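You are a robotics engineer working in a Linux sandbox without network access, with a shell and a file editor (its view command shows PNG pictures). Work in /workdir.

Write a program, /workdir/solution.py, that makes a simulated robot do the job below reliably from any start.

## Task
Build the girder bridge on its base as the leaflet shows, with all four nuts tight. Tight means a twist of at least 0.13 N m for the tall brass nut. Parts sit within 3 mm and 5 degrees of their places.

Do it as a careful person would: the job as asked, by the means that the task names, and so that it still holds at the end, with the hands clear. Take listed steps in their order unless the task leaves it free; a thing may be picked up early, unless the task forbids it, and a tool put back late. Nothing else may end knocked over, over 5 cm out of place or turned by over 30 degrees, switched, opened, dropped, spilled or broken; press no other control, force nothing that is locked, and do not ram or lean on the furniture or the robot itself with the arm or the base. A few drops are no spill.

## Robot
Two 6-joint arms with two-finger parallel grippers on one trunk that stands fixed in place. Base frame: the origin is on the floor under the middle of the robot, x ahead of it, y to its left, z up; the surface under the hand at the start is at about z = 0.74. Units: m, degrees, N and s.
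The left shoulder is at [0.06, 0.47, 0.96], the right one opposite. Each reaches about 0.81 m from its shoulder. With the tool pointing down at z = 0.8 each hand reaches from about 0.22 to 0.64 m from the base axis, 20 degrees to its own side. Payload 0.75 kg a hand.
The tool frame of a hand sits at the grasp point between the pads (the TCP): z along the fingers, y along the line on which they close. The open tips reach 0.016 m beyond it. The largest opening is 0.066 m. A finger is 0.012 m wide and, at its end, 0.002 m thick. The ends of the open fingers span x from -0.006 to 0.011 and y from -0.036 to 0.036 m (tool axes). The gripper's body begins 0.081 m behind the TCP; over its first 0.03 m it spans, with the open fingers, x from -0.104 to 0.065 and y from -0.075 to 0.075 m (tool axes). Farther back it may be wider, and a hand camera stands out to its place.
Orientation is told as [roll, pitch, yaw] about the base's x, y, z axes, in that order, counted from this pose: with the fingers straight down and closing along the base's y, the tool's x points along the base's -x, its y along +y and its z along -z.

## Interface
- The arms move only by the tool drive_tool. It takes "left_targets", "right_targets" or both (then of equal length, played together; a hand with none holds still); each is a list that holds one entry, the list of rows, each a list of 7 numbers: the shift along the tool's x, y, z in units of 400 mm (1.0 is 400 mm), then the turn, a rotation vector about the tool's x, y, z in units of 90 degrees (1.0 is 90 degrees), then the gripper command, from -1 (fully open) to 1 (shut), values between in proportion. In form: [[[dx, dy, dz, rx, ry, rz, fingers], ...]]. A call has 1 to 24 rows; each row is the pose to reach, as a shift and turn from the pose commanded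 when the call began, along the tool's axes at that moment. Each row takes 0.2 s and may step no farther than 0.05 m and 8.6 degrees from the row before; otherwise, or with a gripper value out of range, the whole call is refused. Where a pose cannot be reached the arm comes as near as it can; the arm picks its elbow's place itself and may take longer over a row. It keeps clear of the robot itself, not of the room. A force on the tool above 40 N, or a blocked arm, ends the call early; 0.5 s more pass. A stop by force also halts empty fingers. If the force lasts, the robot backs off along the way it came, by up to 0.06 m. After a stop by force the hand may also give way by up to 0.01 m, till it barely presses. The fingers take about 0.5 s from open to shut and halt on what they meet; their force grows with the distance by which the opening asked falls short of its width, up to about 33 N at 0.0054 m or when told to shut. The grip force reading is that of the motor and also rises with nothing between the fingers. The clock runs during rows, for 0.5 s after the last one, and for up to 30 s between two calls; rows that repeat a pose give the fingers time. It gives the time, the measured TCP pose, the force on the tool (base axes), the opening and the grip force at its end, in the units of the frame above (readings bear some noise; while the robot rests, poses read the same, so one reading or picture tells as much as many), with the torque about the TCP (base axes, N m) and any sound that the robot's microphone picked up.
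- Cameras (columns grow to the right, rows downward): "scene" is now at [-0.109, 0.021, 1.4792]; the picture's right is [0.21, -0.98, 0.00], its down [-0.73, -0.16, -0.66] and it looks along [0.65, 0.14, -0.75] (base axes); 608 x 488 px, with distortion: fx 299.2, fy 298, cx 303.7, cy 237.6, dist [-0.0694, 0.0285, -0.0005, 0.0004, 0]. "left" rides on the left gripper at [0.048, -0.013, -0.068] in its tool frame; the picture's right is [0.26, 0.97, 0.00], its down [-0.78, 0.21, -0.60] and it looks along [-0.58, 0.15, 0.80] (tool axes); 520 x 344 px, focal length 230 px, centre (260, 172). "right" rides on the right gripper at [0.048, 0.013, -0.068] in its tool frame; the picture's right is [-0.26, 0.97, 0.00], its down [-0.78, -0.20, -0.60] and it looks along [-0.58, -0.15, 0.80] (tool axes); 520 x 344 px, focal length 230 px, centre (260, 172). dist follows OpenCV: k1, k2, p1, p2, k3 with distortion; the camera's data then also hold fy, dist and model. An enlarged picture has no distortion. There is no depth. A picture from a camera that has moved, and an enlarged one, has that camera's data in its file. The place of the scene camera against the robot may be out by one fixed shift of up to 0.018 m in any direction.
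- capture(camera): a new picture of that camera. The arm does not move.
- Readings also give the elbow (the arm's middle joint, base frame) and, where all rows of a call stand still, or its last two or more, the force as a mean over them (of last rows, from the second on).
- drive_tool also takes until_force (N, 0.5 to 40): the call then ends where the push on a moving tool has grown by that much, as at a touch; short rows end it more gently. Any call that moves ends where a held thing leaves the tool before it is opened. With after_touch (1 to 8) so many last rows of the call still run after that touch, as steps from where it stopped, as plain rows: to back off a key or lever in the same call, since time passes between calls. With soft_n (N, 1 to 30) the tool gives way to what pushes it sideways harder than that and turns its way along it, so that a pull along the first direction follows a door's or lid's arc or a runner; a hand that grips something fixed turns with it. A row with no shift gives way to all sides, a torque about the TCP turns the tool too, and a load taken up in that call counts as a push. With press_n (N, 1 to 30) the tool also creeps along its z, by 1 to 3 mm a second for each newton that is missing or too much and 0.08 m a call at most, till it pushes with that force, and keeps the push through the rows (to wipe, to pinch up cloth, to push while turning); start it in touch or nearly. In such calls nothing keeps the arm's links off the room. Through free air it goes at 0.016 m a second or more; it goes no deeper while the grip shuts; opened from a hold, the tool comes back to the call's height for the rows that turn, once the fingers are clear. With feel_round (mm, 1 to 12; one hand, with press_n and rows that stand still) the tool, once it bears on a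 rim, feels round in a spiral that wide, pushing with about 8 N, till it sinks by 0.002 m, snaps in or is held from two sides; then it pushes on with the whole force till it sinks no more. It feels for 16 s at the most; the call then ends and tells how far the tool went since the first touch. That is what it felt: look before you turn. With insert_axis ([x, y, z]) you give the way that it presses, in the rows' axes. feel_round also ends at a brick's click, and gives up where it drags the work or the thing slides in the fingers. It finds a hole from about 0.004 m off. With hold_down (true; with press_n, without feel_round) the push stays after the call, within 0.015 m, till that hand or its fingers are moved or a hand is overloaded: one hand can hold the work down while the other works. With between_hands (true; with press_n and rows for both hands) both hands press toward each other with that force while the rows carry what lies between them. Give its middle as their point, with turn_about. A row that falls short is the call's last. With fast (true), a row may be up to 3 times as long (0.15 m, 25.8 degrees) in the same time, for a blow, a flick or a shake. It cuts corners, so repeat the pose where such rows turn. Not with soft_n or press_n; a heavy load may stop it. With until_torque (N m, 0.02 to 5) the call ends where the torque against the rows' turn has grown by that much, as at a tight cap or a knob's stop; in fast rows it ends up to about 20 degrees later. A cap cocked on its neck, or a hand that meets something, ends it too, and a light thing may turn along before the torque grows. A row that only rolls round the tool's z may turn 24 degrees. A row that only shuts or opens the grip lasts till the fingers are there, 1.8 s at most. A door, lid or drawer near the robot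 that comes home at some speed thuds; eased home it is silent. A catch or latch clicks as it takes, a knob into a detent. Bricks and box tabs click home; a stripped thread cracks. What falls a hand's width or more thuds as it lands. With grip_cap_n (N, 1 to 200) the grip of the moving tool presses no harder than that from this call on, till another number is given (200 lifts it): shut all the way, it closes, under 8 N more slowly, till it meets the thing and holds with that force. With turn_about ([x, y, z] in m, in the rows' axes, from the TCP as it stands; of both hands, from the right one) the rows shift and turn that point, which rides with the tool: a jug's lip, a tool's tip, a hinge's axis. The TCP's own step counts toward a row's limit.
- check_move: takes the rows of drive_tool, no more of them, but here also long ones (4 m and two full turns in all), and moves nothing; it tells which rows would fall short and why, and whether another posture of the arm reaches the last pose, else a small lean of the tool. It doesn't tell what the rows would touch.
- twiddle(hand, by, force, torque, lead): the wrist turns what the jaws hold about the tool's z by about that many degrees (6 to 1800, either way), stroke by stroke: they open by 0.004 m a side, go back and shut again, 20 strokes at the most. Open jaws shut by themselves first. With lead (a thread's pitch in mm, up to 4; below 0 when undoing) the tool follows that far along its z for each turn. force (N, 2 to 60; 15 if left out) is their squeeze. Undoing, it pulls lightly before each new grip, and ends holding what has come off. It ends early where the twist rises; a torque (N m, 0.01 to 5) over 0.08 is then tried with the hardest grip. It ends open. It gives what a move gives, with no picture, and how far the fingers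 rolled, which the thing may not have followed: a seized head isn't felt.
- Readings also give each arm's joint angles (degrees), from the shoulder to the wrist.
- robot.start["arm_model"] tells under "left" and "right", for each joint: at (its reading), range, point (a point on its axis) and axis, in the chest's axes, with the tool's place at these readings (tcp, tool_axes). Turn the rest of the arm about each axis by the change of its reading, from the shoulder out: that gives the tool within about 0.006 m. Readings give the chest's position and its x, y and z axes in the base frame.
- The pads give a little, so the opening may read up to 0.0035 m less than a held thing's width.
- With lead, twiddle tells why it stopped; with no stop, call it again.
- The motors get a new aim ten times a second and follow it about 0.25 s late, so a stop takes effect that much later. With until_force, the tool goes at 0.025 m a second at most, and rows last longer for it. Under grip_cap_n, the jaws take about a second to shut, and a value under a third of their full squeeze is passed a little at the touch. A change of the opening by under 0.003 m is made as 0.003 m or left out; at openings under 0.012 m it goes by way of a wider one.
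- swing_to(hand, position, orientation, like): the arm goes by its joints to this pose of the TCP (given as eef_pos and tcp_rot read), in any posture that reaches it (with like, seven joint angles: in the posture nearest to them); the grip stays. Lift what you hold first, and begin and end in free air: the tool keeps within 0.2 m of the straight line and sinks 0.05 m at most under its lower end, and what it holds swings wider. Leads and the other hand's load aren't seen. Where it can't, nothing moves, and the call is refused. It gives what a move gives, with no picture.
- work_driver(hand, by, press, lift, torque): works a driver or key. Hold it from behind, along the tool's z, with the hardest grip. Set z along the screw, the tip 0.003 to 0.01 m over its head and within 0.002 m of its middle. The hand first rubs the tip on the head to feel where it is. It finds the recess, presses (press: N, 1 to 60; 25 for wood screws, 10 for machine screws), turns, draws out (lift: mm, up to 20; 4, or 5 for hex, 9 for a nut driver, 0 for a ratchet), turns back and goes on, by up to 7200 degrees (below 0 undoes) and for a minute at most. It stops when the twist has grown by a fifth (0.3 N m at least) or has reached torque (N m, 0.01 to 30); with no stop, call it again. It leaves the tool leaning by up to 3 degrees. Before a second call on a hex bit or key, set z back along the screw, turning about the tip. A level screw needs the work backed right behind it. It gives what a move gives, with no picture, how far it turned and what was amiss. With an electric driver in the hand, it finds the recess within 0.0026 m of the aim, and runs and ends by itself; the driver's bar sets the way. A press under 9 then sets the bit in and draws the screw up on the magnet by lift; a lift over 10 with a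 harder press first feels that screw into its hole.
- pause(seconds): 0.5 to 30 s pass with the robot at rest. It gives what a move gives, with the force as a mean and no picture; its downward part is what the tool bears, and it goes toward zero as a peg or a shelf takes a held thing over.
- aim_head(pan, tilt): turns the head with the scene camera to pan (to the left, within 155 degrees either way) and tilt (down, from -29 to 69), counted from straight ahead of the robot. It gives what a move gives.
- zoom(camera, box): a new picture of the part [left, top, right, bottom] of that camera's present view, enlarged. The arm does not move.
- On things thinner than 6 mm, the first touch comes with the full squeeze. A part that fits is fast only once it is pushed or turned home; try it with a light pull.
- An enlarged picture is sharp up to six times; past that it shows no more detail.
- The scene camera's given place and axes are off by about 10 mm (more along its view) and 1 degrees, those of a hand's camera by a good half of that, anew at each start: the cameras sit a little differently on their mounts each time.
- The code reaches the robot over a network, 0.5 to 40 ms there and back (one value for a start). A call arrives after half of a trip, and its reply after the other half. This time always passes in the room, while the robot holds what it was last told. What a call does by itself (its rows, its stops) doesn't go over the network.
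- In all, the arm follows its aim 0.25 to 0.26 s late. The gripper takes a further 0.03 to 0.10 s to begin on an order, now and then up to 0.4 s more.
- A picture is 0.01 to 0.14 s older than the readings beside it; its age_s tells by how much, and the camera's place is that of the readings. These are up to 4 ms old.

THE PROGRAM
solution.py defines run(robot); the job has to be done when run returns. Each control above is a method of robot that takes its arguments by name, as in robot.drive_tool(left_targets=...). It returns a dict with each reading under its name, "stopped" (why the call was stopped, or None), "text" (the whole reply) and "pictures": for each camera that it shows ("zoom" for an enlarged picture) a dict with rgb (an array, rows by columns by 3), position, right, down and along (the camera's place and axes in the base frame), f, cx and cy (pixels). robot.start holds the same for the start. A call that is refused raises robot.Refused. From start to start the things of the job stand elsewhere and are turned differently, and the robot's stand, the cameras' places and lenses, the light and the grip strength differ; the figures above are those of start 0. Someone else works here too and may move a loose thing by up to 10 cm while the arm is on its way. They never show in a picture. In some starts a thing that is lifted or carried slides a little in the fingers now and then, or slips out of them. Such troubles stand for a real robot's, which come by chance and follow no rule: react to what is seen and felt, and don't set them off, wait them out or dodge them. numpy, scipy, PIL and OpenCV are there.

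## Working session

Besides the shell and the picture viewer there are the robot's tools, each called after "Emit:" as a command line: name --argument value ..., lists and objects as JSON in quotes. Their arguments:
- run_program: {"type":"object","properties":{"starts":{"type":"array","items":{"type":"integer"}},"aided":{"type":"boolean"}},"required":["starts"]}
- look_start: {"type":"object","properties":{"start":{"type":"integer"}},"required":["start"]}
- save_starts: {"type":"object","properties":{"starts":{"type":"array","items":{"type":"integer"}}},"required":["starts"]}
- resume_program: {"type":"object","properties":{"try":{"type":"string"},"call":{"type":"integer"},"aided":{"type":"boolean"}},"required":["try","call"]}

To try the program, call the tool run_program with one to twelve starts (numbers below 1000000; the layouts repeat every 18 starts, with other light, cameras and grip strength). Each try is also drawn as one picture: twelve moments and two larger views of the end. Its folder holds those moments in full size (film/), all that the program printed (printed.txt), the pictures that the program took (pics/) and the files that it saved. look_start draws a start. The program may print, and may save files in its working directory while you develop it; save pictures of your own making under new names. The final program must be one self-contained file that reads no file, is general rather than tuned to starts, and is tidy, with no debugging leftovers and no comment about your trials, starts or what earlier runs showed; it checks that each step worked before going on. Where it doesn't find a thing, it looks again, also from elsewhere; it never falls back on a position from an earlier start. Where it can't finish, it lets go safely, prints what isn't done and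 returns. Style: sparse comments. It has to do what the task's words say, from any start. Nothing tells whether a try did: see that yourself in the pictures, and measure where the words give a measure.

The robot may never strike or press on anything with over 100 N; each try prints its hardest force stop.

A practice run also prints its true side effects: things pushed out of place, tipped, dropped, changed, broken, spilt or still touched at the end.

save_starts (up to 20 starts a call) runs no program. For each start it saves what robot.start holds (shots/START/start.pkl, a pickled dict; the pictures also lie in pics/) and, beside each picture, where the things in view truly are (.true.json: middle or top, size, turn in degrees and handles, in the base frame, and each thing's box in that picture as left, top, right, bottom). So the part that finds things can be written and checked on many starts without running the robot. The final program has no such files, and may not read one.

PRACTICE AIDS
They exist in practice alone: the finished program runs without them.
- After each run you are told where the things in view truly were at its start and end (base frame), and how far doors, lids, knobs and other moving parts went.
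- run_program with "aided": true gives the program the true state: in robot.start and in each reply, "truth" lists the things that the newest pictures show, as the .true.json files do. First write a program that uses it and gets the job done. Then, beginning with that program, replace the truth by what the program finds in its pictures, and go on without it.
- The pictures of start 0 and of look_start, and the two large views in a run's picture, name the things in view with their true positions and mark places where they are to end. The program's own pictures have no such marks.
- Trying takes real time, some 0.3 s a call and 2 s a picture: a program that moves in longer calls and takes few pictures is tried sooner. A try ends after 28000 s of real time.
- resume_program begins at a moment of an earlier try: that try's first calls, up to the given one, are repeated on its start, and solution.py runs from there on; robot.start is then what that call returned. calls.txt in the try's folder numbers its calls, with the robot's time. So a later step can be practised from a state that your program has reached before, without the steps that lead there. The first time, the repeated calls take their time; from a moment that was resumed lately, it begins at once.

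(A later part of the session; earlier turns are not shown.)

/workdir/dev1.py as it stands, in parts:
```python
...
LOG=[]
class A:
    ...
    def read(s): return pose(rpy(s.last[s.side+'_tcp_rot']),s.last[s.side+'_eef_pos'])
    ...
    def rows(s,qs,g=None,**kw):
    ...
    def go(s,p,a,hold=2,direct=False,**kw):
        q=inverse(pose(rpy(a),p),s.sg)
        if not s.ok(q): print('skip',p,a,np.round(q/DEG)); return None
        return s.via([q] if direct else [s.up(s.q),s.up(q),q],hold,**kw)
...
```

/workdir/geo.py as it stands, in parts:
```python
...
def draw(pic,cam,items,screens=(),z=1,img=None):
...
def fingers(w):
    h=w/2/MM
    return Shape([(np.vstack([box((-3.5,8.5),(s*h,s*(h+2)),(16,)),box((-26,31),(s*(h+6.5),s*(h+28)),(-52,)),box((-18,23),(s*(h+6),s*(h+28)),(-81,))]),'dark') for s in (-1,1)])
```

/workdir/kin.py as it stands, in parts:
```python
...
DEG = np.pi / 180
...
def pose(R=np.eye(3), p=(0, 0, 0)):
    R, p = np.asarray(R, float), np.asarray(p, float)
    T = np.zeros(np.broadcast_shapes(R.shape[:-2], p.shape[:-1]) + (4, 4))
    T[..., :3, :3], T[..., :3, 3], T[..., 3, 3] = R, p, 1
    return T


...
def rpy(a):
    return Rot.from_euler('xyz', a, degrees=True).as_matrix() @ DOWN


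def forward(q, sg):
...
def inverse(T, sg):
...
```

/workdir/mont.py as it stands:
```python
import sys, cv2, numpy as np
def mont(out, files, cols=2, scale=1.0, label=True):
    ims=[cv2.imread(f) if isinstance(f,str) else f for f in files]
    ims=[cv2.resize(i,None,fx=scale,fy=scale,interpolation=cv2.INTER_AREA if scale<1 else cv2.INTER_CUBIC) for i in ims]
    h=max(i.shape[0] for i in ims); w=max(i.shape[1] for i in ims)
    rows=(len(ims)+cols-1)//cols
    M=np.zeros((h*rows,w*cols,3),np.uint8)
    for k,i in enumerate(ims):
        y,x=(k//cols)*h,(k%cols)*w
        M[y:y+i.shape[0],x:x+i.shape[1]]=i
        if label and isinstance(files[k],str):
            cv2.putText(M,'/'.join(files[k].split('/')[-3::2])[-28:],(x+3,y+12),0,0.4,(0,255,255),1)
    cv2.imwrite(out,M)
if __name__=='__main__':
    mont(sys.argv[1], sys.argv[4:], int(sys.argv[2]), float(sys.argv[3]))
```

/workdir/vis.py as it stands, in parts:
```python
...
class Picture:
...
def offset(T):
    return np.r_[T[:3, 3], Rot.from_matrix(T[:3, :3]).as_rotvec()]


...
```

Emit:
run_program --starts '[0,16]'

```text
start 0: the program ran to its end; ended at 386 s after 336 calls; force stops 0; side effects: none; picture: runs/010_start0/film.png
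truly, at the start (base frame, m): bridge base middle [0.528, -0.025, 0.798], turned -90.0 degrees; cream pier middle [0.651, 0.213, 0.758], turned 172.0 degrees; cream pier middle [0.695, 0.276, 0.758], turned -94.0 degrees; cream pier middle [0.559, 0.312, 0.758], turned -140.0 degrees; cream pier middle [0.624, 0.13, 0.758], turned 175.0 degrees; green cross girder middle [0.527, 0.168, 0.75], turned 3.0 degrees; green cross girder middle [0.368, 0.154, 0.75], turned -14.0 degrees; blue bridge deck middle [0.413, -0.025, 0.746], turned -90.0 degrees; red side truss middle [0.352, -0.072, 0.77], turned 83.0 degrees; red side truss middle [0.284, 0.038, 0.77], turned 91.0 degrees; yellow top tie middle [0.3, 0.303, 0.746], turned -102.0 degrees; yellow top tie middle [0.406, 0.326, 0.746], turned -105.0 degrees; yellow top tie middle [0.744, 0.364, 0.746], turned 18.0 degrees; yellow top tie middle [0.351, 0.269, 0.746], turned -88.0 degrees; tall brass nut middle [0.476, -0.239, 0.745], turned 135.0 degrees; tall brass nut middle [0.542, -0.232, 0.745], turned -141.0 degrees
truly, at the end (base frame, m): bridge base middle [0.528, -0.025, 0.798], turned -90.0 degrees; cream pier middle [0.651, 0.213, 0.758], turned 172.0 degrees; cream pier middle [0.695, 0.276, 0.758], turned -94.0 degrees; cream pier middle [0.559, 0.312, 0.758], turned -140.0 degrees; cream pier middle [0.624, 0.13, 0.758], turned 175.0 degrees; green cross girder middle [0.527, 0.168, 0.75], turned 3.0 degrees; green cross girder middle [0.368, 0.154, 0.75], turned -14.0 degrees; blue bridge deck middle [0.413, -0.025, 0.746], turned -90.0 degrees; red side truss middle [0.352, -0.072, 0.77], turned 83.0 degrees; red side truss middle [0.284, 0.038, 0.77], turned 91.0 degrees; yellow top tie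 middle [0.3, 0.303, 0.746], turned -102.0 degrees; yellow top tie middle [0.406, 0.326, 0.746], turned -105.0 degrees; yellow top tie middle [0.744, 0.364, 0.746], turned 18.0 degrees; yellow top tie middle [0.351, 0.269, 0.746], turned -88.0 degrees; tall brass nut middle [0.476, -0.239, 0.745], turned 135.0 degrees; tall brass nut middle [0.542, -0.232, 0.745], turned -141.0 degrees
65 1.61 0.42] down [0.72 0.93 0.99] -6.9
[ 0.3   0.07  0.6   0.3   0.1   0.33 -0.24 -1.47  0.21 -0.4  -0.4  -0.48]
back [6.02 2.06 1.39 0.54] down [0.28 0.37 0.4 ] -7.7
back [9.55 0.56 0.75 1.42 1.02 0.93 1.49 0.65 1.14] down [0.37 0.48 0.86] -10.0
back [10.21  2.06  0.36] down [0.3  1.26 0.67] -10.2
back [10.17  1.    0.65  0.75  0.74  0.37] down [0.88 0.35 0.72] -6.1
back [3.28 1.77 2.07 1.21 0.78 1.21 1.39 0.53 0.4 ] down [0.84 0.67 0.71] -8.5
back [3.91 1.87 1.21 2.19 1.38 2.41 2.   2.21 0.81] down [0.98 0.34 0.46] -7.5
[ 0.29  0.13  0.62  0.3   0.1   0.34 -0.21 -1.46  0.25 -0.4  -0.4  -0.38]
dith [3.57 1.92 1.97 0.78 0.45] down [0.02 0.43 0.54] -9.1
dith [2.74 0.57] down [0.96 1.1  0.78] -8.0
dith [8.89 0.87 1.05 3.07 2.   1.09 0.37] down [1.3  3.   1.48] -6.5
dith [3.07 2.47 1.8  2.36 1.81 1.13 1.67 0.71 1.62] down [2.55 2.48 1.12] -4.8
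dith [1.66 1.7  0.89 1.5  2.28 2.47 0.15 2.4  2.34] down [1.86 2.22 1.54] -7.0
dith [5.57 2.21 3.6  3.71 3.34 2.89 0.21 5.66 1.21] down [3.55 3.72 5.4 ] -8.3
[ 0.31 -1.89  1.21  0.3   0.1   0.15 -0.16 -1.69  3.1  -0.4  -0.4  -0.37]
play [ 3.8  11.08 12.04 12.04 11.97 12.04 12.04 11.96 11.96] down [8.01 8.68 8.49] -2.3
play [16.42 15.26  9.72  6.42  4.16  3.03  0.88  0.78  0.23] down [2.26 1.9  2.97] -0.9
play [9.53 1.11 0.39 0.28 0.71 0.85 0.56 1.1  2.45] down [1.54 1.69 2.16] -11.2
play [7.29 0.65 0.26] down [1.24 2.14 2.51] -10.9
play [2.83 3.35 0.72 1.16 0.96 1.29 0.61 1.3  0.81] down [0.88 0.52 1.93] -13.6
play [1.67 0.95 1.42 1.15 0.4 ] down [0.63 0.89 0.42] -9.8
[ 0.38  0.2   0.9   0.3   0.1   0.39 -0.16 -1.54 -0.13 -0.4  -0.4  -0.24]
back [8.69 2.92 3.22 1.26 0.77 0.3 ] down [0.36 0.7  0.73] -11.4
back [5.19 0.42] down [0.59 0.43 0.58] -12.8
back [3.87 0.65 1.94 2.58 0.15] down [0.34 0.68 0.27] -12.4
back [0.74 1.44 0.73 0.43] down [0.37 0.31 0.61] -14.9
back [4.08 0.69 1.16 0.14 2.51 1.71 1.58 1.93 2.45] down [0.44 0.33 0.33] -12.8
back [5.9  1.94 1.81 1.51 1.2  2.03 0.43] down [0.51 1.97 1.36] -12.7
[ 0.32  0.43  0.34  0.3   0.1   0.29 -0.19 -1.51 -0.44 -0.4  -0.4  -0.05]
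dith [6.48 1.19 0.49] down [0.78 0.67 0.52] -11.1
dith [3.8  1.   1.17 0.78 0.31 0.53 0.99 1.16 0.05] down [0.9  0.5  0.91] -7.9
dith [3.26 2.29 2.67 0.52] down [1.29 0.28 0.8 ] -11.6
dith [3.09 0.52] down [0.76 1.3  0.5 ] -8.8
dith [3.02 0.82 1.02 1.18 1.07 0.63 0.29] down [0.83 1.35 0.99] -9.8
dith [7.97 1.07 1.24 0.78 1.56 0.94 0.37] down [0.27 0.34 0.92] -10.1
[ 0.36  0.2   0.14  0.3   0.1   0.3  -0.18 -1.53  0.   -0.4  -0.4   0.18]

start 16: the program crashed; ended at 142 s after 144 calls; force stops 0; side effects: none; picture: runs/010_start16/film.png
truly, at the start (base frame, m): bridge base middle [0.578, 0.025, 0.798], turned -90.0 degrees; cream pier middle [0.545, 0.403, 0.758], turned -104.0 degrees; cream pier middle [0.472, 0.42, 0.758], turned -112.0 degrees; cream pier middle [0.68, 0.337, 0.758], turned 21.0 degrees; cream pier middle [0.339, 0.164, 0.758], turned 21.0 degrees; green cross girder middle [0.602, 0.247, 0.75], turned -42.0 degrees; green cross girder middle [0.764, 0.313, 0.75], turned -126.0 degrees; blue bridge deck middle [0.459, 0.105, 0.746], turned -96.0 degrees; red side truss middle [0.393, 0.017, 0.77], turned -92.0 degrees; red side truss middle [0.344, -0.002, 0.77], turned -85.0 degrees; yellow top tie middle [0.347, 0.248, 0.746], turned 81.0 degrees; yellow top tie middle [0.414, 0.323, 0.746], turned -104.0 degrees; yellow top tie middle [0.501, 0.358, 0.746], turned 4.0 degrees; yellow top tie middle [0.526, 0.236, 0.746], turned -87.0 degrees; tall brass nut middle [0.635, -0.172, 0.745], turned -145.0 degrees; tall brass nut middle [0.679, -0.261, 0.745], turned -5.0 degrees
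truly, at the end (base frame, m): bridge base middle [0.578, 0.025, 0.798], turned -90.0 degrees; cream pier middle [0.545, 0.403, 0.758], turned -104.0 degrees; cream pier middle [0.472, 0.42, 0.758], turned -112.0 degrees; cream pier middle [0.68, 0.337, 0.758], turned 21.0 degrees; cream pier middle [0.339, 0.164, 0.758], turned 21.0 degrees; green cross girder middle [0.602, 0.247, 0.75], turned -42.0 degrees; green cross girder middle [0.764, 0.313, 0.75], turned -126.0 degrees; blue bridge deck middle [0.459, 0.105, 0.746], turned -96.0 degrees; red side truss middle [0.393, 0.017, 0.77], turned -92.0 degrees; red side truss middle [0.344, -0.002, 0.77], turned -85.0 degrees; yellow top tie middle [0.347, 0.248, 0.746], turned 81.0 degrees; yellow top tie middle [0.414, 0.323, 0.746], turned -104.0 degrees; yellow top tie middle [0.501, 0.358, 0.746], turned 4.0 degrees; yellow top tie middle [0.526, 0.236, 0.746], turned -87.0 degrees; tall brass nut middle [0.679, -0.261, 0.745], turned -5.0 degrees; spanner middle [0.492, -0.204, 0.756], turned 4.0 degrees
play [5.09 1.79 0.62 1.05 0.83 1.28 0.86 1.27 1.08] down [1.19 1.46 1.55] -11.1
play [1.64 0.86 1.1  1.94 1.67 0.38] down [0.49 0.93 0.61] -9.1
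play [1.49 1.54 1.66 2.17 1.78 1.62 1.14 0.42 0.87] down [0.68 0.69 0.49] -10.1
play [1.41 1.13 2.27 2.26 1.24 1.12 1.01 0.66 1.18] down [1.24 1.26 1.08] -10.0
play [2.13 0.61 0.09 1.25 2.03 2.46 1.73 2.7  2.23] down [0.61 0.88 1.08] -6.2
play [6.24 2.03 1.42 2.57 2.1  2.1  2.1  1.28 0.97] down [1.15 1.41 2.28] -9.6
[ 0.28 -0.08  0.66  0.3   0.1   0.36 -0.35 -1.93  0.36 -0.4  -0.4  -0.29]
back [4.72 1.39 1.12 1.78 0.82 1.35 1.87 1.23 2.53] down [1.4  1.91 0.93] -7.3
back [11.49  1.33  2.05  1.21  0.78  2.43  1.71  1.19  2.58] down [2.05 3.21 2.17] -5.1
back [12.05  2.64  2.36  1.06  0.81  1.89  1.77  0.36] down [1.71 2.24 1.81] -7.4
back [9.62 1.68 1.66 1.36 3.09 1.48 1.   2.78 1.61] down [1.8  1.94 1.69] -8.2
back [6.4  3.25 1.89 2.65 2.56 1.26 0.89 0.58 0.13] down [1.49 1.78 0.5 ] -9.4
!! None e: 0.0
right_joint angles: [14.6, -13.6, 0.0, 116.9, 0.6, 76.9, 14.3]
right_elbow: [0.048, -0.4729, 1.2659]
left joints allow a turn about the tool's z of: [220.0, -130.0]
chest position: [-0.0, -0.0, 0.9599]
chest axes: [[1.0, 0.0, 0.0], [0.0, 1.0, 0.0], [0.0, 0.0, 1.0]]
head pan, tilt: [4.5, 42.6]
back [4.77 4.15 2.42 3.67 4.88 2.5  1.38 3.89 1.3 ] down [0.39 0.99 0.23] -14.5
[ 0.34  1.26  1.12  0.3   0.1   0.5  -0.75 -1.92 -0.78 -0.4  -0.4  -0.35]
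Traceback (most recent call last):
  File "solution.py", line 38, in run
    cmd=act+d+side; L.rows([act+d+mid+h*x for x in (2,-1.7,-1.7,1.4,1.4,-1.2,-1.2,1,1)])
                    ~~~~~~^^^^^^^^^^^^^^^^^^^^^^^^^^^^^^^^^^^^^^^^^^^^^^^^^^^^^^^^^^^^^^
  File "/workdir/dev1.py", line 18, in rows
    r=s.r.drive_tool(**{s.side+'_targets':[rows]},**kw); q0=s.q; s.q=np.array(q); s.last=r
Refused: row 2 steps farther than a row can; nothing moved
```

```bash
cd /workdir && cat > solution.py <<'E'
import sys; sys.path.insert(0,'/workdir')
from dev1 import *
np.set_printoptions(precision=2,suppress=True,linewidth=170)
def run(robot):
    L=A(robot,'left');R=A(robot,'right')
    R.go([0.33,-0.4,1.0],[0,0,0])
    rng=np.random.default_rng(1)
    def q(): return inverse(L.read(),1)
    for p0,a in (([0.45,0.1,0.9],[0,0,0]),([0.55,0.05,0.9],[0,-35,-40])):
        L.go(p0,a)
        for name,H,steps in (('slow12',12,[10,8,6,4,2,0]),('med25',25,[20,15,10,5,0]),('fast30',30,[15,0]),('ease30',30,[20,12,7,4,2,1,0]),('jump10',10,[0]),('crawl6',6,[5,4,3,2,1,0])):
            E=[]
            for k in range(7):
                p=p0+rng.normal(size=3)*0.0005
                at=lambda h,s=0,w=0:inverse(pose(rpy(np.array(a)+[0,0,w]),p+np.array([0.7*s,0.7*s,h])*1e-3),1)
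                L.rows([at(H,8,3),at(H,8,3),at(H,4,1.5),at(H),at(H)]+[at(h) for h in steps])
                E.append(np.r_[(L.read()[:3,3]-p)*1e3,(q()-L.q)/DEG])
            E=np.array(E[1:]); LOG.append(('rep',name,E)); print(name,'sd',E.std(0,ddof=1),'m',E.mean(0))
    pickle.dump(LOG,open('log.pkl','wb'))
    print('\n'*3)
E
```

```text
(no output)
```

Emit:
run_program --starts '[0,16]'

```text
start 0: the program ran to its end; ended at 211 s after 87 calls; force stops 0; side effects: none; picture: runs/011_start0/film.png
truly, at the start (base frame, m): bridge base middle [0.528, -0.025, 0.798], turned -90.0 degrees; cream pier middle [0.651, 0.213, 0.758], turned 172.0 degrees; cream pier middle [0.695, 0.276, 0.758], turned -94.0 degrees; cream pier middle [0.559, 0.312, 0.758], turned -140.0 degrees; cream pier middle [0.624, 0.13, 0.758], turned 175.0 degrees; green cross girder middle [0.527, 0.168, 0.75], turned 3.0 degrees; green cross girder middle [0.368, 0.154, 0.75], turned -14.0 degrees; blue bridge deck middle [0.413, -0.025, 0.746], turned -90.0 degrees; red side truss middle [0.352, -0.072, 0.77], turned 83.0 degrees; red side truss middle [0.284, 0.038, 0.77], turned 91.0 degrees; yellow top tie middle [0.3, 0.303, 0.746], turned -102.0 degrees; yellow top tie middle [0.406, 0.326, 0.746], turned -105.0 degrees; yellow top tie middle [0.744, 0.364, 0.746], turned 18.0 degrees; yellow top tie middle [0.351, 0.269, 0.746], turned -88.0 degrees; tall brass nut middle [0.476, -0.239, 0.745], turned 135.0 degrees; tall brass nut middle [0.542, -0.232, 0.745], turned -141.0 degrees
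truly, at the end (base frame, m): bridge base middle [0.528, -0.025, 0.798], turned -90.0 degrees; cream pier middle [0.651, 0.213, 0.758], turned 172.0 degrees; cream pier middle [0.695, 0.276, 0.758], turned -94.0 degrees; cream pier middle [0.559, 0.312, 0.758], turned -140.0 degrees; cream pier middle [0.624, 0.13, 0.758], turned 175.0 degrees; green cross girder middle [0.527, 0.168, 0.75], turned 3.0 degrees; green cross girder middle [0.368, 0.154, 0.75], turned -14.0 degrees; blue bridge deck middle [0.413, -0.025, 0.746], turned -90.0 degrees; red side truss middle [0.352, -0.072, 0.77], turned 83.0 degrees; red side truss middle [0.284, 0.038, 0.77], turned 91.0 degrees; yellow top tie middle [0.3, 0.303, 0.746], turned -102.0 degrees; yellow top tie middle [0.406, 0.326, 0.746], turned -105.0 degrees; yellow top tie middle [0.744, 0.364, 0.746], turned 18.0 degrees; yellow top tie middle [0.351, 0.269, 0.746], turned -88.0 degrees; tall brass nut middle [0.476, -0.239, 0.745], turned 135.0 degrees; tall brass nut middle [0.542, -0.232, 0.745], turned -141.0 degrees
slow12 sd [0.31 0.51 1.55 0.06 0.07 0.25 0.13 0.21 0.09] m [ 2.66  0.19  2.27 -0.25  0.23 -0.86  0.11  0.48  0.45]
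med25 sd [0.43 0.46 1.47 0.06 0.08 0.26 0.09 0.19 0.14] m [ 2.46  0.12  3.9  -0.2   0.   -0.75  0.04  0.44  0.37]
fast30 sd [0.39 0.3  0.74 0.03 0.23 0.33 0.06 0.26 0.14] m [ 2.72  1.23  3.82 -0.34 -0.15 -0.46  0.13  0.29  0.21]
ease30 sd [0.53 0.52 1.24 0.07 0.09 0.26 0.04 0.21 0.03] m [ 2.63  0.21  4.73 -0.25 -0.08 -0.77  0.11  0.46  0.45]
jump10 sd [0.61 0.62 1.61 0.09 0.11 0.45 0.1  0.33 0.14] m [ 2.54  0.95  2.9  -0.33  0.06 -0.66  0.18  0.46  0.25]
crawl6 sd [0.38 0.28 2.46 0.04 0.14 0.3  0.08 0.33 0.14] m [ 2.44  0.61  3.36 -0.24  0.08 -0.79  0.04  0.56  0.34]
slow12 sd [0.27 0.45 0.53 0.02 0.1  0.25 0.09 0.22 0.14] m [ 1.48 -0.58  3.21 -0.07  0.14 -0.91  0.13  0.78  0.26]
med25 sd [0.55 0.62 0.48 0.04 0.1  0.21 0.15 0.1  0.19] m [ 1.72  0.04  5.16 -0.12 -0.13 -0.7   0.1   0.65  0.22]
fast30 sd [0.66 0.67 0.42 0.05 0.17 0.27 0.11 0.16 0.17] m [ 2.6   0.65  6.23 -0.18 -0.14 -0.91 -0.06  0.86  0.47]
ease30 sd [0.56 0.4  0.8  0.03 0.07 0.15 0.13 0.19 0.11] m [ 1.94  0.44  5.4  -0.18 -0.19 -0.62  0.21  0.58  0.09]
jump10 sd [0.52 0.55 1.28 0.04 0.03 0.27 0.08 0.28 0.08] m [ 1.78  1.23  0.63 -0.2   0.16 -0.48  0.07  0.47  0.24]
crawl6 sd [0.44 0.43 1.18 0.03 0.16 0.23 0.18 0.2  0.18] m [ 0.54  0.34  0.1  -0.07  0.18 -0.46  0.11  0.56  0.24]

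start 16: the program ran to its end; ended at 214 s after 87 calls; force stops 0; side effects: none; picture: runs/011_start16/film.png
truly, at the start (base frame, m): bridge base middle [0.578, 0.025, 0.798], turned -90.0 degrees; cream pier middle [0.545, 0.403, 0.758], turned -104.0 degrees; cream pier middle [0.472, 0.42, 0.758], turned -112.0 degrees; cream pier middle [0.68, 0.337, 0.758], turned 21.0 degrees; cream pier middle [0.339, 0.164, 0.758], turned 21.0 degrees; green cross girder middle [0.602, 0.247, 0.75], turned -42.0 degrees; green cross girder middle [0.764, 0.313, 0.75], turned -126.0 degrees; blue bridge deck middle [0.459, 0.105, 0.746], turned -96.0 degrees; red side truss middle [0.393, 0.017, 0.77], turned -92.0 degrees; red side truss middle [0.344, -0.002, 0.77], turned -85.0 degrees; yellow top tie middle [0.347, 0.248, 0.746], turned 81.0 degrees; yellow top tie middle [0.414, 0.323, 0.746], turned -104.0 degrees; yellow top tie middle [0.501, 0.358, 0.746], turned 4.0 degrees; yellow top tie middle [0.526, 0.236, 0.746], turned -87.0 degrees; tall brass nut middle [0.635, -0.172, 0.745], turned -145.0 degrees; tall brass nut middle [0.679, -0.261, 0.745], turned -5.0 degrees
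truly, at the end (base frame, m): bridge base middle [0.578, 0.025, 0.798], turned -90.0 degrees; cream pier middle [0.545, 0.403, 0.758], turned -104.0 degrees; cream pier middle [0.472, 0.42, 0.758], turned -112.0 degrees; cream pier middle [0.68, 0.337, 0.758], turned 21.0 degrees; cream pier middle [0.339, 0.164, 0.758], turned 21.0 degrees; green cross girder middle [0.602, 0.247, 0.75], turned -42.0 degrees; green cross girder middle [0.764, 0.313, 0.75], turned -126.0 degrees; blue bridge deck middle [0.459, 0.105, 0.746], turned -96.0 degrees; red side truss middle [0.393, 0.017, 0.77], turned -92.0 degrees; red side truss middle [0.344, -0.002, 0.77], turned -85.0 degrees; yellow top tie middle [0.347, 0.248, 0.746], turned 81.0 degrees; yellow top tie middle [0.414, 0.323, 0.746], turned -104.0 degrees; yellow top tie middle [0.501, 0.358, 0.746], turned 4.0 degrees; yellow top tie middle [0.526, 0.236, 0.746], turned -87.0 degrees; tall brass nut middle [0.679, -0.261, 0.745], turned -5.0 degrees; spanner middle [0.492, -0.204, 0.756], turned 4.0 degrees
slow12 sd [0.48 0.52 1.91 0.03 0.14 0.49 0.03 0.44 0.09] m [ 2.64 -0.31  2.12 -0.32  0.35 -1.05  0.42  0.57  0.25]
med25 sd [0.44 0.53 2.13 0.04 0.09 0.33 0.11 0.27 0.16] m [ 2.6  -0.48  1.67 -0.29  0.47 -1.17  0.38  0.66  0.22]
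fast30 sd [0.71 1.32 2.76 0.11 0.15 0.36 0.04 0.25 0.19] m [ 2.77 -0.23  1.82 -0.33  0.42 -1.11  0.39  0.62  0.15]
ease30 sd [0.36 0.62 1.17 0.1  0.13 0.08 0.08 0.06 0.11] m [ 2.98 -0.23  3.07 -0.36  0.34 -1.21  0.44  0.73  0.14]
jump10 sd [0.77 0.42 1.15 0.07 0.02 0.22 0.   0.21 0.14] m [ 2.91 -0.05  1.2  -0.37  0.38 -0.92  0.43  0.41  0.13]
crawl6 sd [0.57 0.32 2.12 0.04 0.18 0.25 0.01 0.26 0.19] m [ 2.37  0.46  0.4  -0.37  0.42 -0.83  0.43  0.5   0.09]
slow12 sd [0.5  0.33 1.15 0.03 0.04 0.28 0.13 0.37 0.2 ] m [ 0.2  -2.13  2.58  0.06  0.17 -0.82  0.4   0.63  0.05]
med25 sd [0.42 0.6  1.14 0.04 0.14 0.17 0.18 0.2  0.22] m [ 0.17 -1.92  3.04  0.03  0.11 -0.79  0.48  0.66 -0.07]
fast30 sd [0.65 0.95 1.24 0.04 0.1  0.14 0.32 0.13 0.46] m [ 1.2  -0.95  3.99 -0.08  0.   -0.73  0.37  0.55  0.14]
ease30 sd [0.28 0.43 0.41 0.03 0.09 0.18 0.09 0.21 0.17] m [ 1.32 -0.52  4.43 -0.15 -0.09 -0.62  0.55  0.49 -0.08]
jump10 sd [0.43 0.7  0.97 0.02 0.08 0.2  0.3  0.31 0.3 ] m [ 1.99 -0.13  3.08 -0.16  0.18 -0.96  0.31  0.8   0.25]
crawl6 sd [0.63 0.73 2.05 0.05 0.17 0.19 0.09 0.32 0.1 ] m [ 0.99 -0.11  0.41 -0.13  0.27 -0.66  0.39  0.6   0.04]
```

```bash
cd /workdir
cat > t14.py <<'E'
from geo import *
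from mont import mont
import pickle
from scipy.optimize import least_squares
np.set_printoptions(precision=2,suppress=True,linewidth=170)
D=pickle.load(open('cal.pkl','rb'))
def nud(d): return pose(Rot.from_rotvec(d[...,3:]).as_matrix(),d[...,:3])
PR=np.r_[np.array([.7,.7,1.2,3,2,2])*DEG,[.007]*3,[.7*DEG]*3,.005,.005,.008,[1*DEG]*3]
rng=np.random.default_rng(0); ims=[]; CAL={}
for (st,side),V in D.items():
    sg=1 if side=='left' else -1
    idx=[i for i,v in enumerate(V) if v['s']>0.6 and inverse(v['tool'],sg)[2]>30*DEG]; V=[V[i] for i in idx]
    Q=np.array([inverse(v['tool'],sg) for v in V]); M=np.array([inv(v['tool'])@v['told'] for v in V]); cam=np.array([v['cam'] for v in V])
    Wt=np.array([np.linalg.cholesky(np.linalg.inv(v['C']+np.diag([3e-4]*3+[1e-3]*3)**2)).T for v in V])
    S=pose(np.eye(3),(0.06,0.47*sg,0.96))
    def tool(x,q): return S@nud(x[6:12])@inv(S)@forward(q+x[:6],sg)
    def solve(k):
        def res(x):
            E=inv(cam[k])@tool(x,Q[k])@M[k]@nud(x[12:]); e=np.c_[E[:,:3,3],Rot.from_matrix(E[:,:3,:3]).as_rotvec()]
            return np.r_[np.einsum('nij,nj->ni',Wt[k],e).ravel(),x/PR]
        return least_squares(res,np.zeros(18),x_scale=PR,loss='soft_l1').x
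    x=solve(np.arange(len(V))); CAL[st,side]=(x,M[0]@nud(x[12:]))
    test=inverse(pose(rpy([0,-20,0]),(0.55,0.3*sg,0.76)),sg)
    for n in (6,10):
        X=[solve(rng.choice(len(V),n,replace=False)) for _ in range(8)]
        print(st,side,n,'tip in cam',np.sqrt(np.mean([((inv(M[0]@nud(y[12:]))-inv(M[0]@nud(x[12:])))[:3,3])**2 for y in X],0))*1e3,'far',np.sqrt(np.mean([offset(inv(tool(x,test))@tool(y,test))**2 for y in X],0))*np.r_[[1e3]*3,[1/DEG]*3])
    L=[e for e in pickle.load(open(f'runs/009_start{st}/log.pkl','rb')) if e[0]=='view' and e[1]==side]
    for i in (1,4):
        p=Picture(L[i][4]['pictures'][side]); p.rgb=255*(p.rgb/255)**0.6; im=draw(p,CAL[st,side][1],[(fingers(L[i][2][side+'_grip_width']),np.eye(4))],z=3)
        ims.append(im[270:630,430:1160])
pickle.dump(CAL,open('calx.pkl','wb'))
mont('v/a.png',ims[:8],2)
E
time python3 t14.py
```

```text
0 left 6 tip in cam [0.23 0.73 1.06] far [1.   1.16 1.71 0.11 0.07 0.07]
0 left 10 tip in cam [0.19 0.18 0.43] far [0.76 0.44 0.48 0.05 0.09 0.02]
0 right 6 tip in cam [0.11 0.34 0.27] far [0.6  0.25 0.28 0.09 0.07 0.03]
0 right 10 tip in cam [0.07 0.2  0.27] far [0.35 0.22 0.39 0.06 0.06 0.04]
1 left 6 tip in cam [0.12 0.38 0.53] far [0.6  0.6  0.95 0.15 0.11 0.09]
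1 left 10 tip in cam [0.15 0.26 0.57] far [0.9  0.48 0.63 0.09 0.1  0.05]
1 right 6 tip in cam [0.21 0.28 0.57] far [0.37 0.31 0.49 0.07 0.06 0.06]
1 right 10 tip in cam [0.08 0.23 0.35] far [0.25 0.19 0.39 0.03 0.04 0.02]
16 left 6 tip in cam [0.09 0.46 0.46] far [0.77 0.32 0.79 0.1  0.08 0.06]
16 left 10 tip in cam [0.12 0.31 0.28] far [0.55 0.16 0.68 0.07 0.05 0.05]
16 right 6 tip in cam [0.23 0.29 0.37] far [0.72 0.31 0.59 0.05 0.07 0.03]
16 right 10 tip in cam [0.19 0.24 0.35] far [0.44 0.22 0.44 0.06 0.02 0.03]
real	0m5.543s
user	0m5.409s
sys	0m0.274s
```

View /workdir/v/a.png

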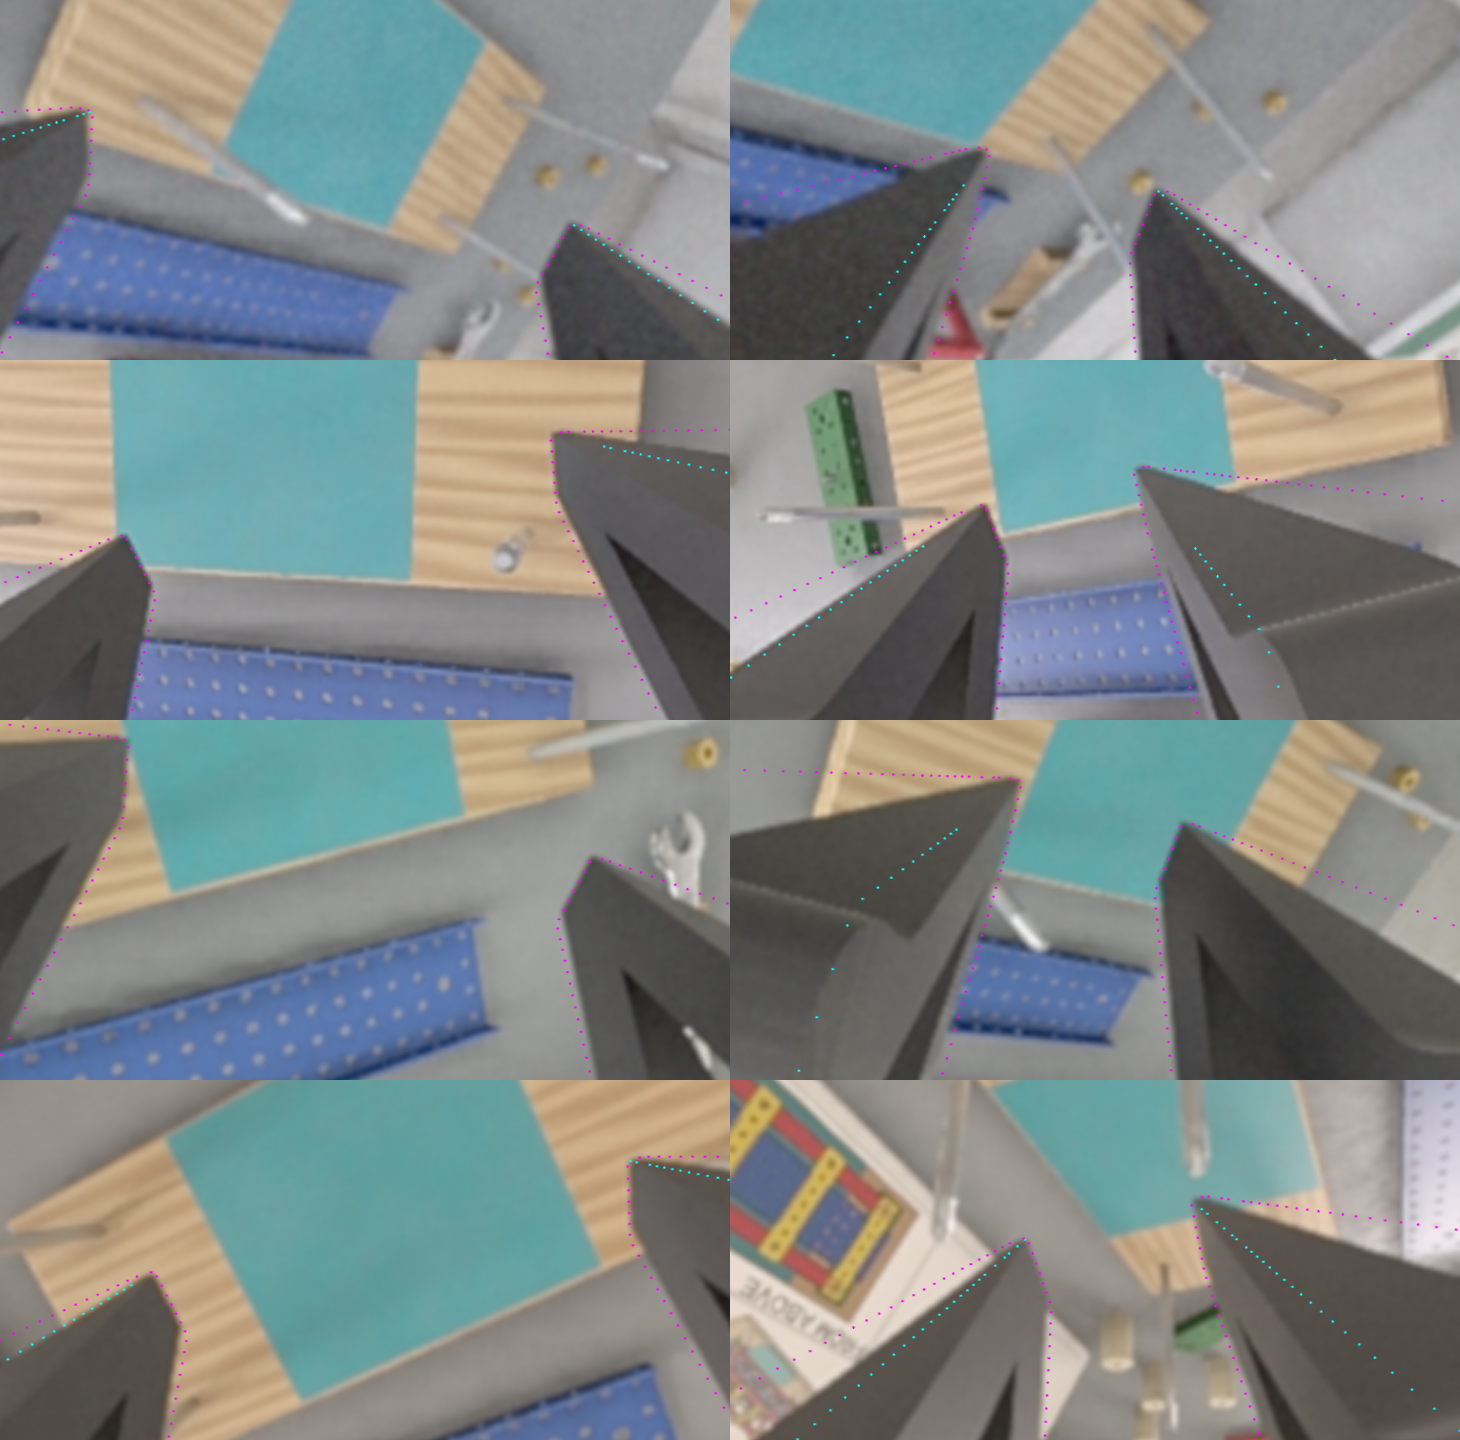

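```bash
cd /workdir
python3 -c "
import json
for n in ('003_scene','004_zoom','005_zoom'): print(json.load(open(f'runs/001_start0/pics/{n}.json')))"
cat > solution.py <<'E'
import sys; sys.path.insert(0,'/workdir')
from dev1 import *
np.set_printoptions(precision=2,suppress=True,linewidth=170)
def run(robot):
    L=A(robot,'left');R=A(robot,'right')
    out=[]
    for a in (L,R):
        t=a.last['clock']; r=robot.swing_to(hand=a.side,position=[0.27,0.47*a.sg,1.04],orientation=[0,0,0]); a.last=r; a.q=inverse(pose(rpy([0,0,0]),[0.27,0.47*a.sg,1.04]),a.sg)
        out.append((r['clock'],r[a.side+'_eef_pos'],r[a.side+'_tcp_rot']))
        r=robot.swing_to(hand=a.side,position=[0.27,0.47*a.sg,1.04],orientation=[0,0,0]); out.append((r['clock'],r[a.side+'_eef_pos'],r[a.side+'_tcp_rot']))
        r=a.rows([a.q]); out.append((r['clock'],r[a.side+'_eef_pos'],r[a.side+'_tcp_rot']))
    sc=robot.start['pictures']['scene']; eye=np.array(sc['position'])
    X=np.array([(x,y,0.76) for x in (0.22,0.85) for y in (-0.65,0.6)])-eye
    uv=np.c_[X@sc['right'],X@sc['down']]/(X@sc['along'])[:,None]*sc['f']+[sc['cx'],sc['cy']]
    lo,hi=np.maximum(uv.min(0),0),np.minimum(uv.max(0),[608,488]); w=np.array([608,486])*sc['f']/1250
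    n=np.ceil((hi-lo)/(w*0.92)).astype(int); Z=[]
    for v in np.linspace(lo[1],hi[1]-w[1],n[1]):
        for u in np.linspace(lo[0],hi[0]-w[0],n[0]):
            Z.append(robot.zoom(camera='scene',box=[u,v,u+w[0],v+w[1]])['pictures']['zoom'])
    pickle.dump((sc,Z,out,r['text']),open('log.pkl','wb'))
E
```

```text
{'position': [-0.1091, 0.021, 1.4792], 'right': [0.2095, -0.9778, 0.0], 'down': [-0.7335, -0.1572, -0.6612], 'along': [0.6466, 0.1385, -0.7502], 'f': 299.2, 'cx': 303.7, 'cy': 237.6, 'fy': 298.0, 'dist': [-0.0694, 0.0285, -0.0005, 0.0004, 0], 'model': 'radial', 'age_s': 0.044}
{'position': [-0.1091, 0.021, 1.4792], 'right': [0.2095, -0.9778, 0.0], 'down': [-0.7335, -0.1572, -0.6612], 'along': [0.6465, 0.1385, -0.7502], 'f': 2515.3, 'cx': -5.7, 'cy': 1093.0, 'age_s': 0.03}
{'position': [-0.1091, 0.021, 1.4792], 'right': [0.2095, -0.9778, 0.0], 'down': [-0.7335, -0.1572, -0.6612], 'along': [0.6465, 0.1385, -0.7502], 'f': 2314.0, 'cx': -513.6, 'cy': 1014.3, 'age_s': 0.05}
```

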